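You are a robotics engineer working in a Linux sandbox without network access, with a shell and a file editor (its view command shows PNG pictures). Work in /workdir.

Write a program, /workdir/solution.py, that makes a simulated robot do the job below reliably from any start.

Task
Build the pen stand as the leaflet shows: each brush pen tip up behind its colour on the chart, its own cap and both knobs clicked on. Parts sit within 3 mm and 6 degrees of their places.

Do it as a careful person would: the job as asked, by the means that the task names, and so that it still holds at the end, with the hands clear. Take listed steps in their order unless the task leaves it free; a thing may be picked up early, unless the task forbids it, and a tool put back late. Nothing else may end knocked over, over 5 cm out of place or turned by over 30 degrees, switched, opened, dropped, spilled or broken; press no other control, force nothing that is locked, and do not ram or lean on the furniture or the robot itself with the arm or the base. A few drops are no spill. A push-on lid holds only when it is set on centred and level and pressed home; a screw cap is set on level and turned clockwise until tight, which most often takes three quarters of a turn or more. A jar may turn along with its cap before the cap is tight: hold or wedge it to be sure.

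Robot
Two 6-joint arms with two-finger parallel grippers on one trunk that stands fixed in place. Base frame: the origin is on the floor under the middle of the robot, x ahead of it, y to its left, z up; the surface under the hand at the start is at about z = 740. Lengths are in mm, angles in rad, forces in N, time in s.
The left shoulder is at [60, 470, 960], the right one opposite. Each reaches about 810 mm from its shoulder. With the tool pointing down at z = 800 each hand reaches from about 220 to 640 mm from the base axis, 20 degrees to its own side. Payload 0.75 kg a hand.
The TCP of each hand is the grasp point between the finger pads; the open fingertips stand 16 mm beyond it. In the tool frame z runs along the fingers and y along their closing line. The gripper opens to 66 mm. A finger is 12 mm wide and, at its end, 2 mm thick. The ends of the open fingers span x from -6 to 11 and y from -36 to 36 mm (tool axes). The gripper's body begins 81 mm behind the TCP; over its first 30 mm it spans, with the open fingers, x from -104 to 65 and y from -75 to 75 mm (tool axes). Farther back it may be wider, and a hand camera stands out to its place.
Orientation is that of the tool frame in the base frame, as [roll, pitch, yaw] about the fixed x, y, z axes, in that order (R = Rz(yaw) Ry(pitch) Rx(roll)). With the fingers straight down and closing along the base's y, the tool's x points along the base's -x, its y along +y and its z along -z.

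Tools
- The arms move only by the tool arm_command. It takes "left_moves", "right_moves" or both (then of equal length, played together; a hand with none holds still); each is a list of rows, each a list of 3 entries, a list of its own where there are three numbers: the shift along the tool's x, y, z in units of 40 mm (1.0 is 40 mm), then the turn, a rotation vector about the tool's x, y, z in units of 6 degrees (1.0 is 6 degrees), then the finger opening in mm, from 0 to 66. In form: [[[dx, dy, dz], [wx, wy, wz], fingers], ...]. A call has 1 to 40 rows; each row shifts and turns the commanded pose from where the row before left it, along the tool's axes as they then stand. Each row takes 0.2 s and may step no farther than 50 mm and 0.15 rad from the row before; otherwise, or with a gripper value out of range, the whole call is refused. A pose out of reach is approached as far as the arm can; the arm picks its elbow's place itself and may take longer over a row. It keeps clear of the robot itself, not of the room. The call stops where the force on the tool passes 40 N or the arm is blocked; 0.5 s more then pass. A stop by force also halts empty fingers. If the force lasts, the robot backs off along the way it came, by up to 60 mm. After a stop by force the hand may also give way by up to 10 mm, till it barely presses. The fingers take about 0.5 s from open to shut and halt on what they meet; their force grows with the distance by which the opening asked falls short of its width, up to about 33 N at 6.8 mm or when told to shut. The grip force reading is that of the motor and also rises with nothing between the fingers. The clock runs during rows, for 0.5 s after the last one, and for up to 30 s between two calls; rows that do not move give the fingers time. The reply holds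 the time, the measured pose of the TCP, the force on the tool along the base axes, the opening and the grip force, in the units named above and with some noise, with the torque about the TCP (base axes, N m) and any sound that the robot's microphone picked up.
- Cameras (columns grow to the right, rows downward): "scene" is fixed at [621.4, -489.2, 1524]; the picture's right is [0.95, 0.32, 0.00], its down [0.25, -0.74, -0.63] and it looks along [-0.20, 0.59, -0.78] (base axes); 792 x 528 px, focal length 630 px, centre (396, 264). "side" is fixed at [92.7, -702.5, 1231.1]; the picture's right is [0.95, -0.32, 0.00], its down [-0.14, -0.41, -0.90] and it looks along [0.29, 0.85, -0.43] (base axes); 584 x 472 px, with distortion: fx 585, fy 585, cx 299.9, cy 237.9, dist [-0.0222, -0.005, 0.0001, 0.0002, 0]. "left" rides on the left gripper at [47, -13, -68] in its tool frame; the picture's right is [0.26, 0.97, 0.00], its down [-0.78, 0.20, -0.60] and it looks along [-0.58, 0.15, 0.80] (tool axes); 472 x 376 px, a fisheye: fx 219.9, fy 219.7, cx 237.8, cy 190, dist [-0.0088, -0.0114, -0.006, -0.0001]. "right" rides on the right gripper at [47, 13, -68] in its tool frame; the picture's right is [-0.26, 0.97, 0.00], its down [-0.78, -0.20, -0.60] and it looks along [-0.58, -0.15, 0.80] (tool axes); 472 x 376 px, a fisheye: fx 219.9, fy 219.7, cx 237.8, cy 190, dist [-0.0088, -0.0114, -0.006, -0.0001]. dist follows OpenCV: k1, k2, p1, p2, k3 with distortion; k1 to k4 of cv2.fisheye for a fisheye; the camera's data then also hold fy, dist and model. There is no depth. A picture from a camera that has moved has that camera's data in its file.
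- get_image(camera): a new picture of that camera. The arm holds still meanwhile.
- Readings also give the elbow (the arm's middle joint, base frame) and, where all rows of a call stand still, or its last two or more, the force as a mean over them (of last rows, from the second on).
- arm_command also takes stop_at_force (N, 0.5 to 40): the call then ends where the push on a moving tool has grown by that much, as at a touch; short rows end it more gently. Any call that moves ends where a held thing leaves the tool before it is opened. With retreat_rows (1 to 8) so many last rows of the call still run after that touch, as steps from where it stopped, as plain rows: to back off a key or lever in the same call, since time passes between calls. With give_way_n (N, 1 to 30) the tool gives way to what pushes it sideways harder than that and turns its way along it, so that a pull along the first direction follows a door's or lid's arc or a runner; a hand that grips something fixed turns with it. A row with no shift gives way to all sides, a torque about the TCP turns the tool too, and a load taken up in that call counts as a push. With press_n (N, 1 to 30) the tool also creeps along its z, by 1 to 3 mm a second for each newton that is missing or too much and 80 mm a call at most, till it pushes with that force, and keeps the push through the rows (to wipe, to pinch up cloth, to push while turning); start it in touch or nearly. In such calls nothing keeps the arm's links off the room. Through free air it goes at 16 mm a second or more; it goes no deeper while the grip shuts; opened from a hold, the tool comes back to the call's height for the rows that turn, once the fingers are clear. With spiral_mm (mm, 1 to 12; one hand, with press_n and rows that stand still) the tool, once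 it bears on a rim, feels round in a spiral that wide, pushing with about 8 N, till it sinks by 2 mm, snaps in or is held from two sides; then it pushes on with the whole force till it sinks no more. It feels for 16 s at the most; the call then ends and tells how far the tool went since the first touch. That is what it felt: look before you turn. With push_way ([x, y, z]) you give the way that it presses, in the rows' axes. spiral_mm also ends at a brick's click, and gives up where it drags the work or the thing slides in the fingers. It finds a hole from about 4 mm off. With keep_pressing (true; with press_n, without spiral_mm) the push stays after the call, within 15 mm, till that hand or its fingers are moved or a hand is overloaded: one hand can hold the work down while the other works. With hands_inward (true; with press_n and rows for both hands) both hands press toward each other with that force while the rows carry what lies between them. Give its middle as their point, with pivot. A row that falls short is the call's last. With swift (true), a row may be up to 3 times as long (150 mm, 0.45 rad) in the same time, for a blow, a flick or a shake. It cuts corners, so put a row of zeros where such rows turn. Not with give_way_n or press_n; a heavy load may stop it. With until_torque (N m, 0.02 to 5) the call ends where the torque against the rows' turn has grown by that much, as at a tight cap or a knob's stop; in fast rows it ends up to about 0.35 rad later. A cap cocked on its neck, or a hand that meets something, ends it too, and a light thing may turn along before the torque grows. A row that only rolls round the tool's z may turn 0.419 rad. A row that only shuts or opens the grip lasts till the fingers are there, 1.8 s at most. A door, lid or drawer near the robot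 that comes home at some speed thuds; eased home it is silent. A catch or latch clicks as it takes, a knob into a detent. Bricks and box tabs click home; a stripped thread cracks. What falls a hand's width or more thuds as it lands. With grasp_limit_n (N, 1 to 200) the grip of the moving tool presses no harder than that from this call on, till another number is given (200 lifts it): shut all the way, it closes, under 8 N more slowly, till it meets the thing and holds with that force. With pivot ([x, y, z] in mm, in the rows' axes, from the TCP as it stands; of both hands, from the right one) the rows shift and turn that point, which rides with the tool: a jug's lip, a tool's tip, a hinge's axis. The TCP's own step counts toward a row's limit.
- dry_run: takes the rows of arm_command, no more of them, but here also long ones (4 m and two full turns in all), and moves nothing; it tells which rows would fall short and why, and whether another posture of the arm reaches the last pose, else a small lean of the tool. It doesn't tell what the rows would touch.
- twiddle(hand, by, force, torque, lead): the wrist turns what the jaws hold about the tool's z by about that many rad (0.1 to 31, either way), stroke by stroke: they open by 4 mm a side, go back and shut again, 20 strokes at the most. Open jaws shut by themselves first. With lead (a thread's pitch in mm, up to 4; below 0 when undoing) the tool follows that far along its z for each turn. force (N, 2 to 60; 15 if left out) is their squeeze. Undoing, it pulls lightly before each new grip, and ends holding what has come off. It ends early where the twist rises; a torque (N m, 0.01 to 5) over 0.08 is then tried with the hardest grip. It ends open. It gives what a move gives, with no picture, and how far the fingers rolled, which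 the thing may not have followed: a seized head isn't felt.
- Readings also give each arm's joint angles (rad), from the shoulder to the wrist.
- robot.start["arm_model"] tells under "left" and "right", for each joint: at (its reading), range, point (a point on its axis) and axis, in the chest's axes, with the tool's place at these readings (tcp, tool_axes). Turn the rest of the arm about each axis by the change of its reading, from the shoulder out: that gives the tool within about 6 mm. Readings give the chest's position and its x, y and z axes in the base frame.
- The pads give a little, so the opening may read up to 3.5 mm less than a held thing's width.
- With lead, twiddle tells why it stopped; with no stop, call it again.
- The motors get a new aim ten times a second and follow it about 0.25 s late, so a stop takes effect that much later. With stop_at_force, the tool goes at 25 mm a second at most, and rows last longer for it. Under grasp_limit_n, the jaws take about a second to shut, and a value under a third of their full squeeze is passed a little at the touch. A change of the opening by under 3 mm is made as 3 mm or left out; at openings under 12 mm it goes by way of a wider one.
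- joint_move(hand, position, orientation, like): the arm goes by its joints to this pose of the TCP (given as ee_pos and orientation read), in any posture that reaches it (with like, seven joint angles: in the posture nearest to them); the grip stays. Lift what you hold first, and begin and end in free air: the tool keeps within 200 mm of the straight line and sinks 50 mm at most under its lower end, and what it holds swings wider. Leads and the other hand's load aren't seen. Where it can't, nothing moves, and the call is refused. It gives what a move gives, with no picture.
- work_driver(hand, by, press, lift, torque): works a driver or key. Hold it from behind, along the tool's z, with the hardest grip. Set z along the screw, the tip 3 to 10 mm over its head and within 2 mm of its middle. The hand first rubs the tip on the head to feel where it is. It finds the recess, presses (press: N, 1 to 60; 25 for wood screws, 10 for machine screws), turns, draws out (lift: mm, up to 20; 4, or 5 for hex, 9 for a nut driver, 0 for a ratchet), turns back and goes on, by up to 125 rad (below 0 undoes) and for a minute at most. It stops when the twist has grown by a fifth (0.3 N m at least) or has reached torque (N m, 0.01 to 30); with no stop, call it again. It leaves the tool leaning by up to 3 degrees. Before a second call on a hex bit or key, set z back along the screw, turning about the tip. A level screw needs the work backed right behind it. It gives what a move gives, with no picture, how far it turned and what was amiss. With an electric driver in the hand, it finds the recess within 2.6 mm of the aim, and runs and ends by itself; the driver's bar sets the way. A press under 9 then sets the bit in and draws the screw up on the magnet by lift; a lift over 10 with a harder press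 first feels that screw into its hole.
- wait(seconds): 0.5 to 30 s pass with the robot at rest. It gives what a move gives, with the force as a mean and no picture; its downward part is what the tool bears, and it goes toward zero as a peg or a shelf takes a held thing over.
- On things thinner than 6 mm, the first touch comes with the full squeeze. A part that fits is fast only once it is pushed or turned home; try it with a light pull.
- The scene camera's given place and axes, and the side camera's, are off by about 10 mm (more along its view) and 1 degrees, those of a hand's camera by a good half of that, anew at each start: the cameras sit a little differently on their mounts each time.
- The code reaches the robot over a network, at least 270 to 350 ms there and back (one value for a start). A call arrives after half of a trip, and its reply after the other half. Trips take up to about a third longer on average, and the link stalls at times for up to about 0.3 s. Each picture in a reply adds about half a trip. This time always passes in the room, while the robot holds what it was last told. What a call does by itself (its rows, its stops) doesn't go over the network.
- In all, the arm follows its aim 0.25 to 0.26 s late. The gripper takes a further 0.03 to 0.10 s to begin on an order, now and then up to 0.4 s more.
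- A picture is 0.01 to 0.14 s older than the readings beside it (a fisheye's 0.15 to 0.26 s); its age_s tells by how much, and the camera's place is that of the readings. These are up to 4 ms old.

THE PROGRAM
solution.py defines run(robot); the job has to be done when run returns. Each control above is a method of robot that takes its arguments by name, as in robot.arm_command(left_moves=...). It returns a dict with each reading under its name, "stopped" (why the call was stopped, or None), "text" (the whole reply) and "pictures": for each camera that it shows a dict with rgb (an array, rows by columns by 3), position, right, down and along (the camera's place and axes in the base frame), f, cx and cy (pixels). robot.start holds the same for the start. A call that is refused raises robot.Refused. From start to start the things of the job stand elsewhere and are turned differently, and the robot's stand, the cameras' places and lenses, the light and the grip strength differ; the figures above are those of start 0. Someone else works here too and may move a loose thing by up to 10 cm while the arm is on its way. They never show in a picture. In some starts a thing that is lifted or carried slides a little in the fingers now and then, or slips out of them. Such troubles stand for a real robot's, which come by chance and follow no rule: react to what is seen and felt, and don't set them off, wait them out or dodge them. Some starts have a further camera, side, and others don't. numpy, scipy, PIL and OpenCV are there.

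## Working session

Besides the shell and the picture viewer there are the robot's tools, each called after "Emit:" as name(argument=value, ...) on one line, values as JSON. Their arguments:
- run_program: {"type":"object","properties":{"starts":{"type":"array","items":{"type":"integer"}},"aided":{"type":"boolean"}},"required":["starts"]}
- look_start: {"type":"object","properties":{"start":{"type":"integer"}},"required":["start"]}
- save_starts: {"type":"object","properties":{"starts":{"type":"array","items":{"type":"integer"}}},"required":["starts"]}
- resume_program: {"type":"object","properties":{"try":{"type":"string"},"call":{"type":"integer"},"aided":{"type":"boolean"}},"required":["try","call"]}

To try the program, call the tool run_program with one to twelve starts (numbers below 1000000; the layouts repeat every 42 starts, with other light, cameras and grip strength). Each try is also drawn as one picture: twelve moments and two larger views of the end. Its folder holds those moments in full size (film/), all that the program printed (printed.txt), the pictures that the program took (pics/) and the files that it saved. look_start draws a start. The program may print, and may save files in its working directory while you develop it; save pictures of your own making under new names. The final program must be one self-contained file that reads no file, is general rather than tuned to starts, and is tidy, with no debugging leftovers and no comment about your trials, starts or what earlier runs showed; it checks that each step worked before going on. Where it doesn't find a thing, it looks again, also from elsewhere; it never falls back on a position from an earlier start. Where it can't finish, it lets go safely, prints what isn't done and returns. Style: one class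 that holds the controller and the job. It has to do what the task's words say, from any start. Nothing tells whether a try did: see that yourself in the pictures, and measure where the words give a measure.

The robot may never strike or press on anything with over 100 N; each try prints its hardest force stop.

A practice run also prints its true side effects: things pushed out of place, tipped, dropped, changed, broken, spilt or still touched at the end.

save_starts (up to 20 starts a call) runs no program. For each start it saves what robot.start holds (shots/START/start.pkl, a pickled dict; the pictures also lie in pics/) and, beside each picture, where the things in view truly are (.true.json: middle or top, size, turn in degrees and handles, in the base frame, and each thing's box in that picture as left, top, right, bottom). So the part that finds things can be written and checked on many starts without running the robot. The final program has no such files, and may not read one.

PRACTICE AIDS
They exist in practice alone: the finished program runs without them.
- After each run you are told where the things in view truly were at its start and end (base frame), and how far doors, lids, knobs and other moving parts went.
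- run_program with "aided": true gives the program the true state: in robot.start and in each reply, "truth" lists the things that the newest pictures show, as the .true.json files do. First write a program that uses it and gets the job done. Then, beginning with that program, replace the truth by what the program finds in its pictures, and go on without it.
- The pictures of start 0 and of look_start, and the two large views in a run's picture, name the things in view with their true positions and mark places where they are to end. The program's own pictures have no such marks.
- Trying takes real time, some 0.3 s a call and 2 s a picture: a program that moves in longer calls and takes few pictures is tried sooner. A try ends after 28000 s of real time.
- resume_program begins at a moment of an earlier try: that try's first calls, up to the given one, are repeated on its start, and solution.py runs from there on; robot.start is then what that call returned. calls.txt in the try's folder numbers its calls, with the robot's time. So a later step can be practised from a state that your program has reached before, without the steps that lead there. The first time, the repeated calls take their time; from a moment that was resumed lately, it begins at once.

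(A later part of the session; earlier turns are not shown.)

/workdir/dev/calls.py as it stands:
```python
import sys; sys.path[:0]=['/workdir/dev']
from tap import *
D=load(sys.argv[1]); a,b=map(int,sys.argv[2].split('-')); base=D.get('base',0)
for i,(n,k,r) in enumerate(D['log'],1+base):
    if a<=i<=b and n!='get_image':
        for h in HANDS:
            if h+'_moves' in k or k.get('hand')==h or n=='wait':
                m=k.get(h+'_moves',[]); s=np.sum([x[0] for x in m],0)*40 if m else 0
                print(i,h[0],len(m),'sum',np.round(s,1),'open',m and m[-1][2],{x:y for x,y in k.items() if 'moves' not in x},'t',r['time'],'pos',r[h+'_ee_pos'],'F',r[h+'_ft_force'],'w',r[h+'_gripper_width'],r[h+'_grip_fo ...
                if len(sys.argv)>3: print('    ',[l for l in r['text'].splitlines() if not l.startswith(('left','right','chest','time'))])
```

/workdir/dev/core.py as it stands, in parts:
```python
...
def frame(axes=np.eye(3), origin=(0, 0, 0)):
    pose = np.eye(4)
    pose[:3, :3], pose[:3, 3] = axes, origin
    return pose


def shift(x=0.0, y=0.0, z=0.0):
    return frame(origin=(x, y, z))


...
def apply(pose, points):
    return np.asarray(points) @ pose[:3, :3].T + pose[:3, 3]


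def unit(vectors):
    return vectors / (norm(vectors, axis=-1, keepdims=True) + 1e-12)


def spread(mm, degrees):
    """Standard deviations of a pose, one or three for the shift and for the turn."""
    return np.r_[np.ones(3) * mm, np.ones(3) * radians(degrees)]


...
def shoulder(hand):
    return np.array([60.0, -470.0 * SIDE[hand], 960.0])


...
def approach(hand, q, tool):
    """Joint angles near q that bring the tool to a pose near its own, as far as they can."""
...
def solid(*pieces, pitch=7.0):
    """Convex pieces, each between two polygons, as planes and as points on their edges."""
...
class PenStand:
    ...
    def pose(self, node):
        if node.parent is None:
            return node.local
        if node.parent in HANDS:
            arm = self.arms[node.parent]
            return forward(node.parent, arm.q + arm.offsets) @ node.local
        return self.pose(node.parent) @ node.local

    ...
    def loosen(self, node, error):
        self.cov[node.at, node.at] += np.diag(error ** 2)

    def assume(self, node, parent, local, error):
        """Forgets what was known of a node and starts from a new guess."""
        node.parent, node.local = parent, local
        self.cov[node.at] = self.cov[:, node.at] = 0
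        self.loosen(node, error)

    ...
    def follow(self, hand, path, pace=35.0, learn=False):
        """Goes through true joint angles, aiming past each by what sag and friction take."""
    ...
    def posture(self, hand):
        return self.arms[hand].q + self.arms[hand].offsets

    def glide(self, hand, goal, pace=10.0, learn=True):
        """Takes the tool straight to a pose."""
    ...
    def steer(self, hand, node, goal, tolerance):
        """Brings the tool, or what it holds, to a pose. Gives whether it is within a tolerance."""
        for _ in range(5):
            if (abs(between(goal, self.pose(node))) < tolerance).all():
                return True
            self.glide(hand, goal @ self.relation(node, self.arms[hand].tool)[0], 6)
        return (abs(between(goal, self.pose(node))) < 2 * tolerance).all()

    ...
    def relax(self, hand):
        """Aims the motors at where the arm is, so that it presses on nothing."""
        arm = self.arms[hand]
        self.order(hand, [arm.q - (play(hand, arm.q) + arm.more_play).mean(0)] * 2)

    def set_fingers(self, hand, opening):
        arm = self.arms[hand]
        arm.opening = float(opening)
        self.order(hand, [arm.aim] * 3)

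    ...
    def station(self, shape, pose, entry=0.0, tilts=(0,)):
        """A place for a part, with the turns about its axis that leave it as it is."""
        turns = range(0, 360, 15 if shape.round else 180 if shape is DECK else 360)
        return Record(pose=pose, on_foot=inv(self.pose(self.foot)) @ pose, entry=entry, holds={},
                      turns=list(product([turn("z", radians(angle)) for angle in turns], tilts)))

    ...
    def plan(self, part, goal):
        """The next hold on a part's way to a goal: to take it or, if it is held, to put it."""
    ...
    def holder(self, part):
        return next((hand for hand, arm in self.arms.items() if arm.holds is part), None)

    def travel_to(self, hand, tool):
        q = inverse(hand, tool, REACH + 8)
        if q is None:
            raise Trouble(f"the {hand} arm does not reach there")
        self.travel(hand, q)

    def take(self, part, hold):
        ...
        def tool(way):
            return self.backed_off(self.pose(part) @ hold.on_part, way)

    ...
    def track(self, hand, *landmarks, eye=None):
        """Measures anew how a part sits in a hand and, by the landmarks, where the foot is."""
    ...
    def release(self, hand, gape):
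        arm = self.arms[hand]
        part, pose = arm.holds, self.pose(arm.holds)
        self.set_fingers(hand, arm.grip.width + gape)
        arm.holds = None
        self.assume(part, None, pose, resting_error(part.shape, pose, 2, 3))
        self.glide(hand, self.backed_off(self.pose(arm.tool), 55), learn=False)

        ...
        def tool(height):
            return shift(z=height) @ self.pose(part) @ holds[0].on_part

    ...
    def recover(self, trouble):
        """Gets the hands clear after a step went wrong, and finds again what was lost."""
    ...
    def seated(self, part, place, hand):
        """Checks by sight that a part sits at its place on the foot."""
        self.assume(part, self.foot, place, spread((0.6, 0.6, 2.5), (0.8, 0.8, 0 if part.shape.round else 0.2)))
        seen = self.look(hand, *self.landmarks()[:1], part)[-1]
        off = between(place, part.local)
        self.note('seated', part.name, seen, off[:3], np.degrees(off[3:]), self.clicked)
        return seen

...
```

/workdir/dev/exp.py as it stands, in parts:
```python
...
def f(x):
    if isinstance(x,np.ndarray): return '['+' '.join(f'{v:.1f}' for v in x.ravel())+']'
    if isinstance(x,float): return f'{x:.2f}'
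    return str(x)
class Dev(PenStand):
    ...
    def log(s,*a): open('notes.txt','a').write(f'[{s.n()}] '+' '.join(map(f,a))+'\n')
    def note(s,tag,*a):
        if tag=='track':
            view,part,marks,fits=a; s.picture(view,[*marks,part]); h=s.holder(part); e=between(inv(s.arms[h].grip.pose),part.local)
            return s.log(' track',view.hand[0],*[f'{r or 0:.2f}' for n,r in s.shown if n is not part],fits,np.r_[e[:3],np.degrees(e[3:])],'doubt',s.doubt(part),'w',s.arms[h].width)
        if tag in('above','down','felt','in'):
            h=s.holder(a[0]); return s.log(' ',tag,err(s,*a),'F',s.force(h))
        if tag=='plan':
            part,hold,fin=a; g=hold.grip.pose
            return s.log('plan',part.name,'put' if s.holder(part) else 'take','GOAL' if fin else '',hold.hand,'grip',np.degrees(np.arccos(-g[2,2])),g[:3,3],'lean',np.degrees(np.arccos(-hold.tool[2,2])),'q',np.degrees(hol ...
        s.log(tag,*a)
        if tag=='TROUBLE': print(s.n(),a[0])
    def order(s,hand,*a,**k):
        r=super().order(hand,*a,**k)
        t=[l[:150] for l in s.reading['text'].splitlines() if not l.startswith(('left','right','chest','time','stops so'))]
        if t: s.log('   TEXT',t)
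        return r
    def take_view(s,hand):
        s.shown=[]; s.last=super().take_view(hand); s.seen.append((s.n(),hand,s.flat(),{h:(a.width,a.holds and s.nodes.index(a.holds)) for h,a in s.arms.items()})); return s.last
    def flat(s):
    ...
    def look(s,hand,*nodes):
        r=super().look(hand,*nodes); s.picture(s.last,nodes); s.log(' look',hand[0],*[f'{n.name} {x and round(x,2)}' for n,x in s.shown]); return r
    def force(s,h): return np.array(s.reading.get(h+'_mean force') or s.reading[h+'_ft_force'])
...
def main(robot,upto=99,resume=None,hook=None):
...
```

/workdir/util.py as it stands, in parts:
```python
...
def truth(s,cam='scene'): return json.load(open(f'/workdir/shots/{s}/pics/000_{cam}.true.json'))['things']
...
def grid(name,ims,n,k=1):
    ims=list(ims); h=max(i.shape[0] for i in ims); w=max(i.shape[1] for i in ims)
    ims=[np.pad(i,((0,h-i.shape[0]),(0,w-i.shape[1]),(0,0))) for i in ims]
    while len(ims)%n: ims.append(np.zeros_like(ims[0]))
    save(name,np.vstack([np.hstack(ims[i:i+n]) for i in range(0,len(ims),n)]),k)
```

View /workdir/v/a.png

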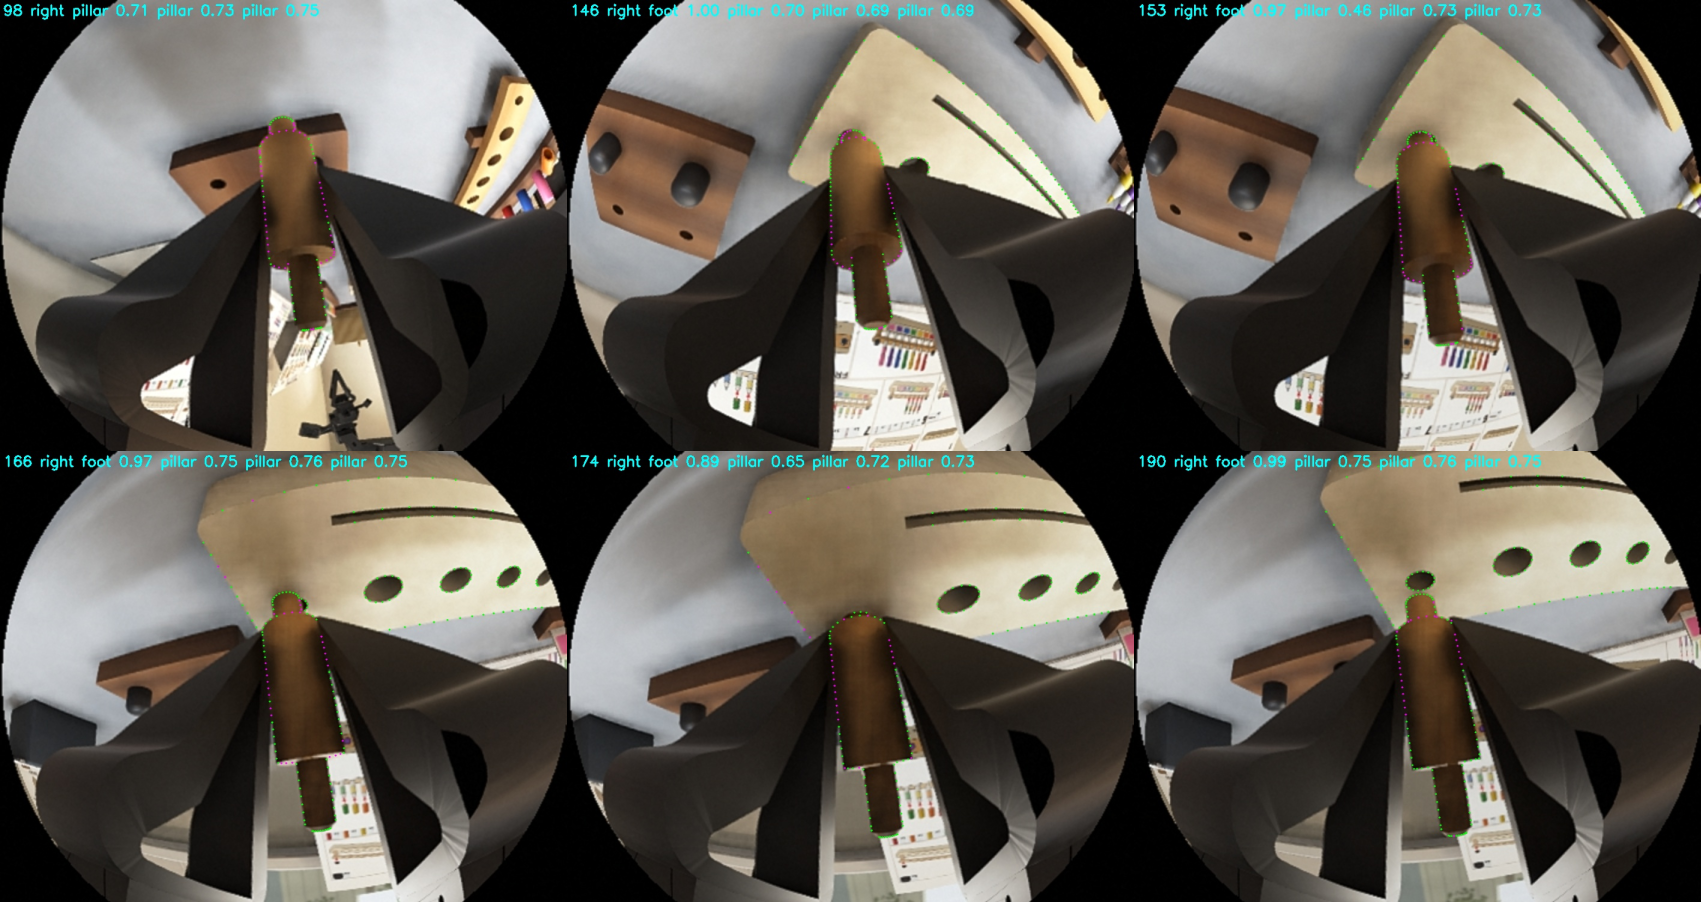

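```bash
cd /workdir && python3 dev/calls.py 014_start14 45-52 1; sed -n 150,160p runs/014_start0/calls.txt; python3 - <<'E'
import cv2,sys,glob
sys.path.insert(0,'/workdir'); import util
fs=['runs/014_start14/look_0046.jpg','runs/014_start14/look_0048.jpg','runs/014_start27/look_0083.jpg','runs/014_start27/look_0086.jpg','runs/014_start27/look_0122.jpg','runs/014_start0/look_0110.jpg']
util.grid('a',[cv2.resize(cv2.imread(f)[...,::-1],None,fx=.6,fy=.6,interpolation=cv2.INTER_AREA) for f in fs],3)
E
ls runs/014_start14/pics | tail -8
```

```text
45 r 12 sum [-140.7 -206.5  237. ] open 38 {} t 107.2 pos [588.9, -210.3, 848.4] F [-4.6, -6.1, 1.3] w 38.0 0.1 
     []
47 r 4 sum [ 9.7  2.1 31.3] open 24 {} t 109.4 pos [601.3, -220.4, 821.6] F [-5.0, -4.5, 2.2] w 24.0 0.0 
     []
49 r 5 sum [ 5.4  0.1 21.8] open 24 {} t 111.8 pos [612.3, -231.1, 804.3] F [-3.1, -2.0, 2.1] w 24.0 0.1 
     []
50 r 3 sum [ 0. -0. -0.] open 0.0 {} t 113.6 pos [613.2, -231.4, 805.4] F [-3.6, -1.6, 2.3] w 2.2 23.0 
     []
51 r 3 sum [ 0. -0. -0.] open 18.0 {} t 115.3 pos [612.7, -231.3, 804.7] F [-3.8, -2.2, 2.2] w 18.4 0.1 
     []
52 r 6 sum [-42.2  -3.  -32.1] open 18.0 {} t 117.4 pos [612.4, -231.6, 841.6] F [6.9, 5.7, -2.9] w 18.4 0.1 
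     []
150 274.8 s arm_command
151 276.6 s arm_command
152 293.6 s arm_command
153 293.9 s get_image
154 311.4 s arm_command
155 311.7 s get_image
156 329.2 s arm_command
157 329.5 s get_image
158 347.0 s arm_command
159 347.3 s get_image
160 349.0 s arm_command
061_right.json
061_right.png
069_right.json
069_right.png
071_right.json
071_right.png
073_right.json
073_right.png
```

View /workdir/v/a.png

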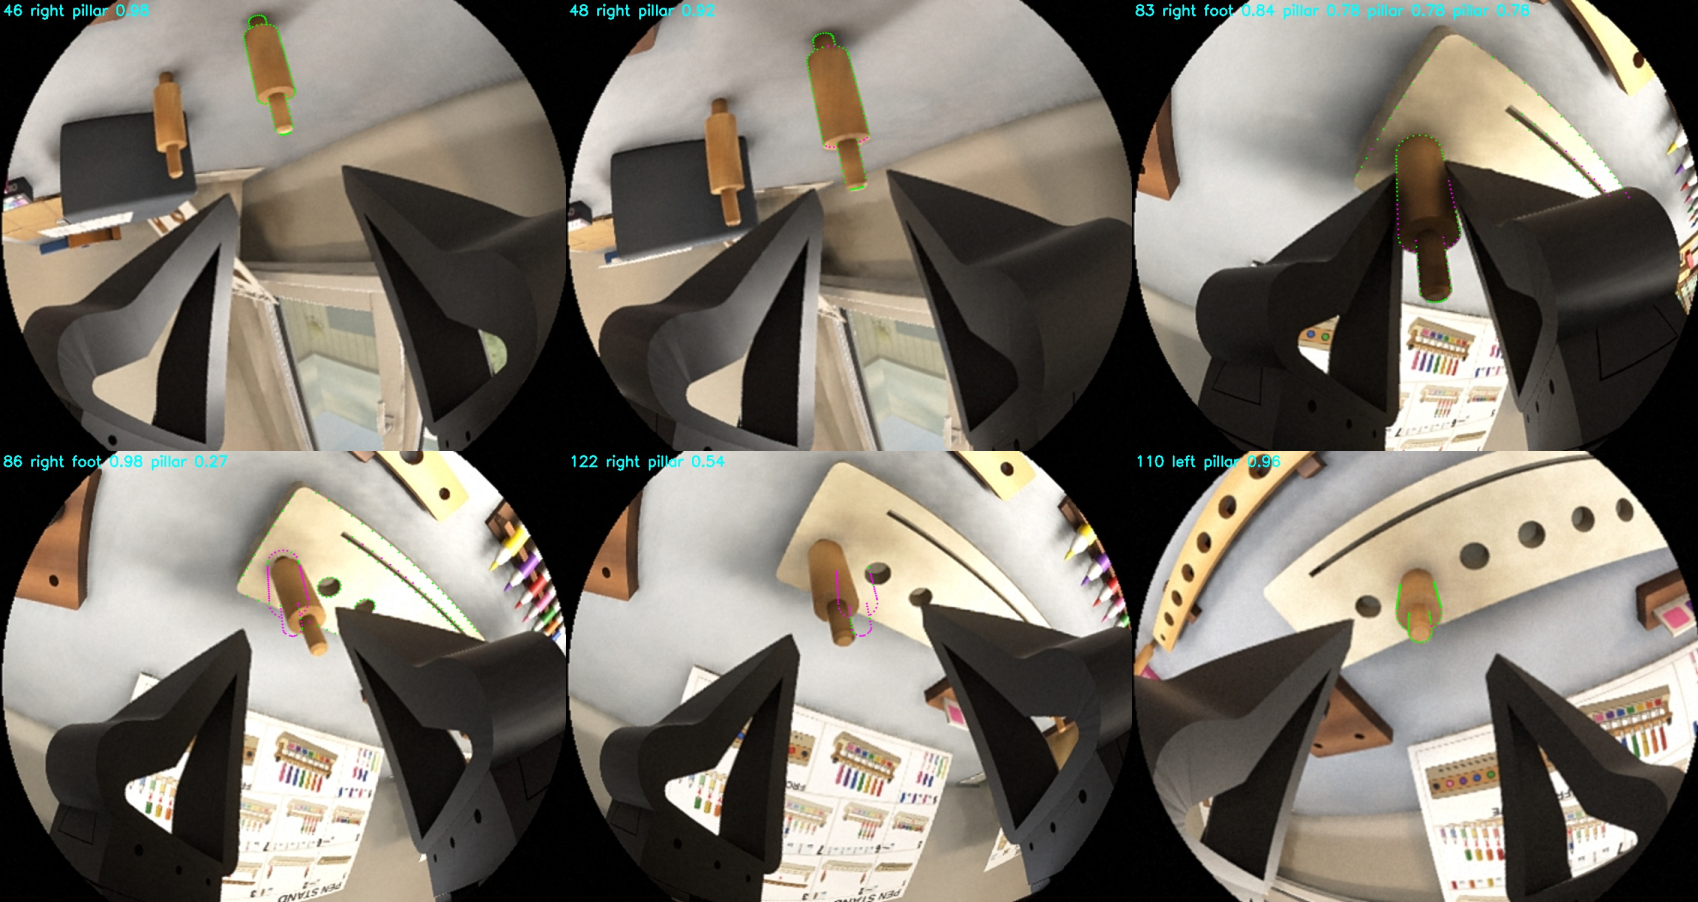

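```bash
cd /workdir && sed -n 78,87p runs/014_start27/calls.txt; cat > solution.py <<'E'
import numpy as np
def run(robot):
    def show(tag,r):
        p=robot.get_image(camera='right')
        t=[(x.get('middle'),x.get('turn'),{k:v for k,v in x.items() if k not in('name','middle','box','size')}) for x in p['truth'] if x['name']=='pillar']
        print(tag,r['right_ee_pos'],r['right_gripper_width'],r['right_ft_force'],t)
    show('start',robot.start)
    z=[0,0,0]
    show('open',robot.arm_command(right_moves=[[z,z,34]]*3))
    for k in range(3): show('back',robot.arm_command(right_moves=[[[0,0,-.4],z,34]]*1))
E
```

```text
78 170.6 s arm_command
79 171.8 s arm_command
80 173.6 s arm_command
81 175.1 s arm_command
82 176.4 s arm_command
83 176.7 s get_image
84 179.0 s arm_command
85 181.2 s arm_command
86 181.6 s get_image
87 183.7 s arm_command
```

Emit:
resume_program(try="014_start27", call=83, aided=true)

```text
start 27: the program ran to its end; ended at 185 s after 9 calls; force stops 0; side effects: none; picture: runs/015_start27/film.png
truly, at the start (base frame, mm): pen stand foot middle [462.0, 62.0, 752.0], turned -89.0 degrees; pillar middle [557.0, 8.0, 776.0], turned 56.0 degrees; pillar middle [500.0, -156.0, 776.0], turned -175.0 degrees; pen deck middle [363.0, -146.0, 756.0], turned -95.0 degrees; colour chart middle [559.0, 221.0, 765.0], turned -93.0 degrees; red brush pen middle [305.0, 132.0, 759.0], turned -85.0 degrees; orange brush pen middle [296.0, 240.0, 759.0], turned -85.0 degrees; yellow brush pen middle [312.0, 59.0, 759.0], turned -85.0 degrees; green brush pen middle [299.0, 204.0, 759.0], turned -85.0 degrees; blue brush pen middle [293.0, 274.0, 759.0], turned -85.0 degrees; purple brush pen middle [309.0, 95.0, 759.0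], turned -85.0 degrees; pink brush pen middle [302.0, 167.0, 759.0], turned -85.0 degrees; pillar knob middle [488.0, -225.0, 765.0], turned -85.0 degrees; pillar knob middle [494.0, -285.0, 765.0], turned -85.0 degrees; red brush pen cap middle [250.0, -84.0, 768.0], turned -83.0 degrees; orange brush pen cap middle [265.0, -203.0, 768.0], turned -83.0 degrees
truly, at the end (base frame, mm): pen stand foot middle [462.0, 62.0, 752.0], turned -89.0 degrees; pillar middle [468.0, 192.0, 787.0], turned 132.0 degrees; pillar middle [473.0, -68.0, 787.0], turned -173.0 degrees; pen deck middle [363.0, -146.0, 756.0], turned -95.0 degrees; colour chart middle [559.0, 221.0, 765.0], turned -93.0 degrees; red brush pen middle [305.0, 132.0, 759.0], turned -85.0 degrees; orange brush pen middle [296.0, 240.0, 759.0], turned -85.0 degrees; yellow brush pen middle [312.0, 59.0, 759.0], turned -85.0 degrees; green brush pen middle [299.0, 204.0, 759.0], turned -85.0 degrees; blue brush pen middle [293.0, 274.0, 759.0], turned -85.0 degrees; purple brush pen middle [309.0, 95.0, 759.0], turned -85.0 degrees; pink brush pen middle [302.0, 167.0, 759.0], turned -85.0 degrees; pillar knob middle [488.0, -225.0, 765.0], turned -85.0 degrees; pillar knob middle [494.0, -285.0, 765.0], turned -85.0 degrees; red brush pen cap middle [250.0, -84.0, 768.0], turned -83.0 degrees; orange brush pen cap middle [265.0, -203.0, 768.0], turned -83.0 degrees
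start [473.8, -64.4, 792.6] 16.6 [-0.5, 0.3, -0.3] [(None, None, {'centre': [468.0, 192.0, 787.0], 'yaw': 132.0, 'tilt': 0, 'foot_top_z': [751.0, 822.0]}), (None, None, {'centre': [472.0, -69.0, 789.0], 'yaw': -173.0, 'tilt': 2, 'foot_top_z': [753.0, 825.0]})]
open [473.8, -64.5, 792.8] 33.7 [3.2, 3.3, -0.6] [(None, None, {'centre': [468.0, 192.0, 787.0], 'yaw': 132.0, 'tilt': 0, 'foot_top_z': [751.0, 822.0]}), (None, None, {'centre': [473.0, -68.0, 787.0], 'yaw': -173.0, 'tilt': 0, 'foot_top_z': [751.0, 822.0]})]
back [471.3, -67.1, 801.7] 33.7 [5.0, 5.2, -2.7] [(None, None, {'centre': [468.0, 192.0, 787.0], 'yaw': 132.0, 'tilt': 0, 'foot_top_z': [751.0, 822.0]}), (None, None, {'centre': [473.0, -68.0, 787.0], 'yaw': -173.0, 'tilt': 0, 'foot_top_z': [751.0, 822.0]})]
back [468.1, -70.3, 818.0] 33.7 [5.6, 5.2, -3.3] [(None, None, {'centre': [468.0, 192.0, 787.0], 'yaw': 132.0, 'tilt': 0, 'foot_top_z': [751.0, 822.0]}), (None, None, {'centre': [473.0, -68.0, 787.0], 'yaw': -173.0, 'tilt': 0, 'foot_top_z': [751.0, 822.0]})]
back [465.3, -73.3, 833.6] 33.7 [4.8, 4.1, -1.5] [(None, None, {'centre': [468.0, 192.0, 787.0], 'yaw': 132.0, 'tilt': 0, 'foot_top_z': [751.0, 822.0]}), (None, None, {'centre': [473.0, -68.0, 787.0], 'yaw': -173.0, 'tilt': 0, 'foot_top_z': [751.0, 822.0]})]
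```

```bash
cd /workdir && cat > solution.py <<'E'
import numpy as np
def run(robot):
    def show(tag,r):
        p=robot.get_image(camera='right')
        t=[{k:v for k,v in x.items() if k not in('name','middle','box','size')} for x in p['truth'] if x['name']=='pillar']
        print(tag,r['right_ee_pos'],r['right_gripper_width'],r['right_ft_force'],t[-1], [l for l in r['text'].splitlines() if 'heard' in l])
    show('start',robot.start)
E
```

```text
(no output)
```

Emit:
resume_program(try="014_start27", call=84, aided=true)

```text
start 27: the program ran to its end; ended at 180 s after 1 calls; force stops 0; side effects: none; picture: runs/016_start27/film.png
truly, at the start (base frame, mm): pen stand foot middle [462.0, 62.0, 752.0], turned -89.0 degrees; pillar middle [557.0, 8.0, 776.0], turned 56.0 degrees; pillar middle [500.0, -156.0, 776.0], turned -175.0 degrees; pen deck middle [363.0, -146.0, 756.0], turned -95.0 degrees; colour chart middle [559.0, 221.0, 765.0], turned -93.0 degrees; red brush pen middle [305.0, 132.0, 759.0], turned -85.0 degrees; orange brush pen middle [296.0, 240.0, 759.0], turned -85.0 degrees; yellow brush pen middle [312.0, 59.0, 759.0], turned -85.0 degrees; green brush pen middle [299.0, 204.0, 759.0], turned -85.0 degrees; blue brush pen middle [293.0, 274.0, 759.0], turned -85.0 degrees; purple brush pen middle [309.0, 95.0, 759.0], turned -85.0 degrees; pink brush pen middle [302.0, 167.0, 759.0], turned -85.0 degrees; pillar knob middle [488.0, -225.0, 765.0], turned -85.0 degrees; pillar knob middle [494.0, -285.0, 765.0], turned -85.0 degrees; red brush pen cap middle [250.0, -84.0, 768.0], turned -83.0 degrees; orange brush pen cap middle [265.0, -203.0, 768.0], turned -83.0 degrees
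truly, at the end (base frame, mm): pen stand foot middle [462.0, 62.0, 752.0], turned -89.0 degrees; pillar middle [468.0, 192.0, 787.0], turned 132.0 degrees; pillar middle [473.0, -62.0, 795.0], turned -168.0 degrees; pen deck middle [363.0, -146.0, 756.0], turned -95.0 degrees; colour chart middle [559.0, 221.0, 765.0], turned -93.0 degrees; red brush pen middle [305.0, 132.0, 759.0], turned -85.0 degrees; orange brush pen middle [296.0, 240.0, 759.0], turned -85.0 degrees; yellow brush pen middle [312.0, 59.0, 759.0], turned -85.0 degrees; green brush pen middle [299.0, 204.0, 759.0], turned -85.0 degrees; blue brush pen middle [293.0, 274.0, 759.0], turned -85.0 degrees; purple brush pen middle [309.0, 95.0, 759.0], turned -85.0 degrees; pink brush pen middle [302.0, 167.0, 759.0], turned -85.0 degrees; pillar knob middle [488.0, -225.0, 765.0], turned -85.0 degrees; pillar knob middle [494.0, -285.0, 765.0], turned -85.0 degrees; red brush pen cap middle [250.0, -84.0, 768.0], turned -83.0 degrees; orange brush pen cap middle [265.0, -203.0, 768.0], turned -83.0 degrees
start [473.8, -64.6, 792.9] 33.7 [3.9, 2.8, -1.0] {'centre': [473.0, -62.0, 795.0], 'yaw': -168.0, 'tilt': 10, 'foot_top_z': [758.0, 832.0]} []
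```

```bash
cd /workdir && python3 - <<'E'
s=open('/workdir/dev/exp.py').read()
s=s.replace("    def take_view(s,hand):\n","""    def truth(s,part):
        T=s.robot.log[-1][2].get('truth') or []; c=apply(s.pose(part),(part.shape.solid.cloud.max(0)+part.shape.solid.cloud.min(0))/2)
        key=part.name.replace(' pen',' brush pen').replace(' cap',' brush pen cap')
        T=[t for t in T if t['name'].endswith(key)]
        if not T: return ''
        t=min(T,key=lambda t:norm(c-t['centre'])); return f"true {[int(v) for v in t['centre']]} t{t.get('tilt')} est {f(c)}"
    def take_view(s,hand):
""")
s=s.replace("'w',s.arms[h].width)","'w',s.arms[h].width,s.truth(part))")
s=s.replace("for n,x in s.shown]); return r","for n,x in s.shown],s.truth(nodes[-1])); return r")
s=s.replace("t=[l[:150] for","t=[l[:90] for")
open('/workdir/dev/exp.py','w').write(s)
E
cat > dev/ins.py <<'E'
from exp import *
def hook(s):
    for k in (1,0):
        part,place=s.todo[k]
        want='right' if k==1 else 'left'
        def get():
            for _ in range(5):
                goal=s.station(part.shape,s.pose(s.foot)@place,12)
                try:
                    hold=s.plan(part,goal); s.note('plan',part,hold,hold.station is goal)
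                    if not s.holder(part): s.take(part,hold)
                    elif hold.station is goal: return hold
                    else: s.put(part,hold)
                except Trouble as t: s.note('TROUBLE',t); s.recover(t)
        hold=get(); first=True
        for trial in range(20):
            kind=['tiltY','peck','tiltX','tiltY','spiral4'][trial%5]
            hand=hold.hand; arm=s.arms[hand]
            def at(h,dx=0,tilt=0,way=None):
                P=shift(z=h)@s.pose(s.foot)@hold.station.on_foot@hold.spin
                if way is not None:
                    R=frame(cv2.Rodrigues(np.cross((0,0,1),way)*radians(tilt))[0])
                    P=frame(R[:3,:3]@P[:3,:3],P[:3,3]+way*dx)
                return P
            H=lambda:(s.pose(part)-at(0))[2,3]
            try:
                if first: s.travel_to(hand,at(37)@inv(part.local)); s.track(hand,s.foot); first=False
                y=s.pose(arm.tool)[:3,1]*(1,1,0); y=unit(y); out=unit((s.pose(arm.tool)[:3,3]-shoulder(hand))*(1,1,0))
                way={'tiltY':y,'tiltX':np.cross(y,(0,0,1))}.get(kind); tilt=6 if way is not None else 0
                if way is not None and way@out<0: way=-way
                s.glide(hand,at(21,-1.5,tilt,way)@inv(part.local)); s.track(hand,s.foot)
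                s.steer(hand,part,at(15.5,-1.5,tilt,way),spread((.8,.8,2),(.9,.9,3))); s.note('above',part,at(15.5,-1.5,tilt,way))
                if kind=='peck': s.glide(hand,at(7)@inv(part.local),4,learn=False)
                elif kind=='spiral4':
                    s.glide(hand,at(10)@inv(part.local),4,learn=False); s.note('down',part,at(0))
                    s.order(hand,[arm.aim]*2,press_n=4,spiral_mm=2.5,push_way=list(-s.pose(arm.tool)[2,:3]))
                else:
                    poses=[at(12.5,-1.5,6,way),at(10.5,-1,6,way),at(10,0.3,6,way),at(9.5,1.5,5.5,way),at(8.5,1.3,3,way),at(7,.7,1,way)]
                    path=[s.posture(hand)]
                    for P in poses: path.append(approach(hand,path[-1],P@inv(part.local)@inv(arm.tool.local)))
                    s.follow(hand,path[1:],12)
                s.note('down',part,at(0)); ok=H()<10
                if ok: s.glide(hand,at(0)@inv(part.local),5,learn=False); s.note('down',part,at(0))
                s.relax(hand); s.loosen(arm.tool,spread(.4,.1)); s.loosen(s.foot,spread((.5,.5,0),(0,0,.15))); s.track(hand,s.foot)
                ok=H()<3; s.log('RESULT',hand,kind,ok,round(H(),1),'foot',s.foot.local[:2,3])
                if ok and trial%2:
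                    style=['plain','soft'][trial//2%2]
                    if style=='soft':
                        s.order(hand,[arm.aim+1e-5]*5,grasp_limit_n=2); s.log('  soft',s.reading[hand+'_grip_force'],arm.width)
                    s.set_fingers(hand,34); s.take_view(hand); s.log('RELEASE',style,s.truth(part))
                    if style=='soft': s.order(hand,[arm.aim+1e-5]*1,grasp_limit_n=200)
                    s.release(hand,16); s.assume(part,None,at(0),spread(1.5,(3,3,0))); hold=get(); first=True
            except Trouble as t:
                s.note('TROUBLE',t); s.recover(t); hold=get(); first=True
        try: s.put(part,hold); s.seated(part,place,hold.hand)
        except Trouble as t: s.note('TROUBLE',t); return
E
cat > solution.py <<'E'
import sys; sys.path[:0]=['/workdir/dev']
from ins import *
def run(robot): main(robot,upto=0,hook=hook)
E
```

```text
(no output)
```

Emit:
run_program(starts=[27,5,19], aided=true)

```text
start 27: the program ran to its end; ended at 597 s after 358 calls; force stops 0; side effects: pen pillar1 is still touched; picture: runs/017_start27/film.png
truly, at the start (base frame, mm): pen stand foot middle [462.0, 62.0, 752.0], turned -89.0 degrees; pillar middle [557.0, 8.0, 776.0], turned 56.0 degrees; pillar middle [500.0, -156.0, 776.0], turned -175.0 degrees; pen deck middle [363.0, -146.0, 756.0], turned -95.0 degrees; colour chart middle [559.0, 221.0, 765.0], turned -93.0 degrees; red brush pen middle [305.0, 132.0, 759.0], turned -85.0 degrees; orange brush pen middle [296.0, 240.0, 759.0], turned -85.0 degrees; yellow brush pen middle [312.0, 59.0, 759.0], turned -85.0 degrees; green brush pen middle [299.0, 204.0, 759.0], turned -85.0 degrees; blue brush pen middle [293.0, 274.0, 759.0], turned -85.0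 degrees; purple brush pen middle [309.0, 95.0, 759.0], turned -85.0 degrees; pink brush pen middle [302.0, 167.0, 759.0], turned -85.0 degrees; pillar knob middle [488.0, -225.0, 765.0], turned -85.0 degrees; pillar knob middle [494.0, -285.0, 765.0], turned -85.0 degrees; red brush pen cap middle [250.0, -84.0, 768.0], turned -83.0 degrees; orange brush pen cap middle [265.0, -203.0, 768.0], turned -83.0 degrees
truly, at the end (base frame, mm): pen stand foot middle [459.0, 56.0, 752.0], turned -90.0 degrees; pillar middle [557.0, 8.0, 776.0], turned 56.0 degrees; pillar middle [456.0, -62.0, 835.0], turned -167.0 degrees; pen deck middle [363.0, -146.0, 756.0], turned -95.0 degrees; colour chart middle [559.0, 221.0, 765.0], turned -93.0 degrees; red brush pen middle [305.0, 132.0, 759.0], turned -85.0 degrees; orange brush pen middle [296.0, 240.0, 759.0], turned -85.0 degrees; yellow brush pen middle [312.0, 59.0, 759.0], turned -85.0 degrees; green brush pen middle [299.0, 204.0, 759.0], turned -85.0 degrees; blue brush pen middle [293.0, 274.0, 759.0], turned -85.0 degrees; purple brush pen middle [309.0, 95.0, 759.0], turned -85.0 degrees; pink brush pen middle [302.0, 167.0, 759.0], turned -85.0 degrees; pillar knob middle [488.0, -225.0, 765.0], turned -85.0 degrees; pillar knob middle [494.0, -285.0, 765.0], turned -85.0 degrees; red brush pen cap middle [250.0, -84.0, 768.0], turned -83.0 degrees; orange brush pen cap middle [265.0, -203.0, 768.0], turned -83.0 degrees
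358 the pillar slid in the fingers
calls 358 real 533 robot 465

start 5: the program ran to its end; ended at 232 s after 119 calls; force stops 1, the hardest at 68 N; side effects: pen pillar0 is still touched; pen pillar0 does not stay where it was left; picture: runs/017_start5/film.png
truly, at the start (base frame, mm): pen stand foot middle [511.0, 113.0, 752.0], turned -87.0 degrees; pillar middle [490.0, -76.0, 776.0], turned -40.0 degrees; pillar middle [358.0, -279.0, 776.0], turned -30.0 degrees; pen deck middle [413.0, -107.0, 756.0], turned -89.0 degrees; colour chart middle [608.0, 264.0, 765.0], turned -90.0 degrees; red brush pen middle [347.0, 228.0, 759.0], turned -88.0 degrees; orange brush pen middle [344.0, 336.0, 759.0], turned -88.0 degrees; yellow brush pen middle [350.0, 155.0, 759.0], turned -88.0 degrees; green brush pen middle [345.0, 300.0, 759.0], turned -88.0 degrees; blue brush pen middle [343.0, 371.0, 759.0], turned -88.0 degrees; purple brush pen middle [349.0, 191.0, 759.0], turned -88.0 degrees; pink brush pen middle [346.0, 263.0, 759.0], turned -88.0 degrees; pillar knob middle [540.0, -183.0, 765.0], turned -69.0 degrees; pillar knob middle [562.0, -239.0, 765.0], turned -69.0 degrees; red brush pen cap middle [321.0, 10.0, 768.0], turned -88.0 degrees; orange brush pen cap middle [324.0, -110.0, 768.0], turned -88.0 degrees
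truly, at the end (base frame, mm): pen stand foot middle [489.0, 91.0, 752.0], turned -97.0 degrees; pillar middle [525.0, -14.0, 826.0], turned -100.0 degrees; pillar middle [474.0, -22.0, 773.0], turned -7.0 degrees; pen deck middle [413.0, -107.0, 756.0], turned -89.0 degrees; colour chart middle [608.0, 264.0, 765.0], turned -90.0 degrees; red brush pen middle [347.0, 228.0, 759.0], turned -88.0 degrees; orange brush pen middle [344.0, 336.0, 759.0], turned -88.0 degrees; yellow brush pen middle [350.0, 155.0, 759.0], turned -88.0 degrees; green brush pen middle [345.0, 300.0, 759.0], turned -88.0 degrees; blue brush pen middle [343.0, 371.0, 759.0], turned -88.0 degrees; purple brush pen middle [349.0, 191.0, 759.0], turned -88.0 degrees; pink brush pen middle [346.0, 263.0, 759.0], turned -88.0 degrees; pillar knob middle [540.0, -183.0, 765.0], turned -69.0 degrees; pillar knob middle [562.0, -239.0, 765.0], turned -69.0 degrees; red brush pen cap middle [321.0, 10.0, 768.0], turned -88.0 degrees; orange brush pen cap middle [324.0, -110.0, 768.0], turned -88.0 degrees
88 the pillar is not where it should be
100 the pillar is not where it should be
119 the foot is not where it should be
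Traceback (most recent call last):
  File "/workdir/dev/ins.py", line 27, in hook
    if first: s.travel_to(hand,at(37)@inv(part.local)); s.track(hand,s.foot); first=False
                                                        ~~~~~~~^^^^^^^^^^^^^
  File "/workdir/dev/core.py", line 1438, in track
    raise Lost(self.foot)
core.Lost: the foot is not where it should be

During handling of the above exception, another exception occurred:

Traceback (most recent call last):
  File "/workdir/dev/exp.py", line 74, in main
    if hook: hook(ps)
             ~~~~^^^^
  File "/workdir/dev/ins.py", line 54, in hook
    s.note('TROUBLE',t); s.recover(t); hold=get(); first=True
                         ~~~~~~~~~^^^
  File "/workdir/dev/core.py", line 1636, in recover
    raise Trouble("foot moved")
core.Trouble: foot moved
calls 119 real 232 robot 190

start 19: the program ran to its end; ended at 167 s after 86 calls; force stops 0; side effects: none; picture: runs/017_start19/film.png
truly, at the start (base frame, mm): pen stand foot middle [565.0, 100.0, 752.0], turned -89.0 degrees; pillar middle [517.0, -305.0, 776.0], turned -81.0 degrees; pillar middle [660.0, -302.0, 776.0], turned -94.0 degrees; pen deck middle [470.0, -129.0, 756.0], turned -85.0 degrees; colour chart middle [677.0, 214.0, 765.0], turned -91.0 degrees; red brush pen middle [412.0, 188.0, 759.0], turned -107.0 degrees; orange brush pen middle [443.0, 292.0, 759.0], turned -107.0 degrees; yellow brush pen middle [391.0, 118.0, 759.0], turned -107.0 degrees; green brush pen middle [433.0, 257.0, 759.0], turned -107.0 degrees; blue brush pen middle [454.0, 325.0, 759.0], turned -107.0 degrees; purple brush pen middle [401.0, 153.0, 759.0], turned -107.0 degrees; pink brush pen middle [422.0, 222.0, 759.0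], turned -107.0 degrees; pillar knob middle [571.0, -143.0, 765.0], turned -78.0 degrees; pillar knob middle [584.0, -201.0, 765.0], turned -78.0 degrees; red brush pen cap middle [379.0, -85.0, 758.0], turned 162.0 degrees; orange brush pen cap middle [359.0, -204.0, 768.0], turned -91.0 degrees
truly, at the end (base frame, mm): pen stand foot middle [565.0, 100.0, 752.0], turned -89.0 degrees; pillar middle [517.0, -305.0, 776.0], turned -81.0 degrees; pillar middle [660.0, -302.0, 776.0], turned -94.0 degrees; pen deck middle [470.0, -129.0, 756.0], turned -85.0 degrees; colour chart middle [677.0, 214.0, 765.0], turned -91.0 degrees; red brush pen middle [412.0, 188.0, 759.0], turned -107.0 degrees; orange brush pen middle [443.0, 292.0, 759.0], turned -107.0 degrees; yellow brush pen middle [391.0, 118.0, 759.0], turned -107.0 degrees; green brush pen middle [433.0, 257.0, 759.0], turned -107.0 degrees; blue brush pen middle [454.0, 325.0, 759.0], turned -107.0 degrees; purple brush pen middle [401.0, 153.0, 759.0], turned -107.0 degrees; pink brush pen middle [422.0, 222.0, 759.0], turned -107.0 degrees; pillar knob middle [571.0, -143.0, 765.0], turned -78.0 degrees; pillar knob middle [584.0, -201.0, 765.0], turned -78.0 degrees; red brush pen cap middle [379.0, -85.0, 758.0], turned 162.0 degrees; orange brush pen cap middle [359.0, -204.0, 768.0], turned -91.0 degrees
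Traceback (most recent call last):
  File "/workdir/dev/exp.py", line 73, in main
    else: ps.explore(); ps.steps(); k=0
          ~~~~~~~~~~^^
  File "/workdir/dev/core.py", line 1621, in explore
    self.locate(part, [pose[:2, 3] for _, pose in self.candidates(part.shape, views, 3)])
    ~~~~~~~~~~~^^^^^^^^^^^^^^^^^^^^^^^^^^^^^^^^^^^^^^^^^^^^^^^^^^^^^^^^^^^^^^^^^^^^^^^^^^
  File "/workdir/dev/core.py", line 1613, in locate
    raise Trouble(f"the {part.name} is not to be seen")
core.Trouble: the orange pen is not to be seen
calls 86 real 136 robot 98
```

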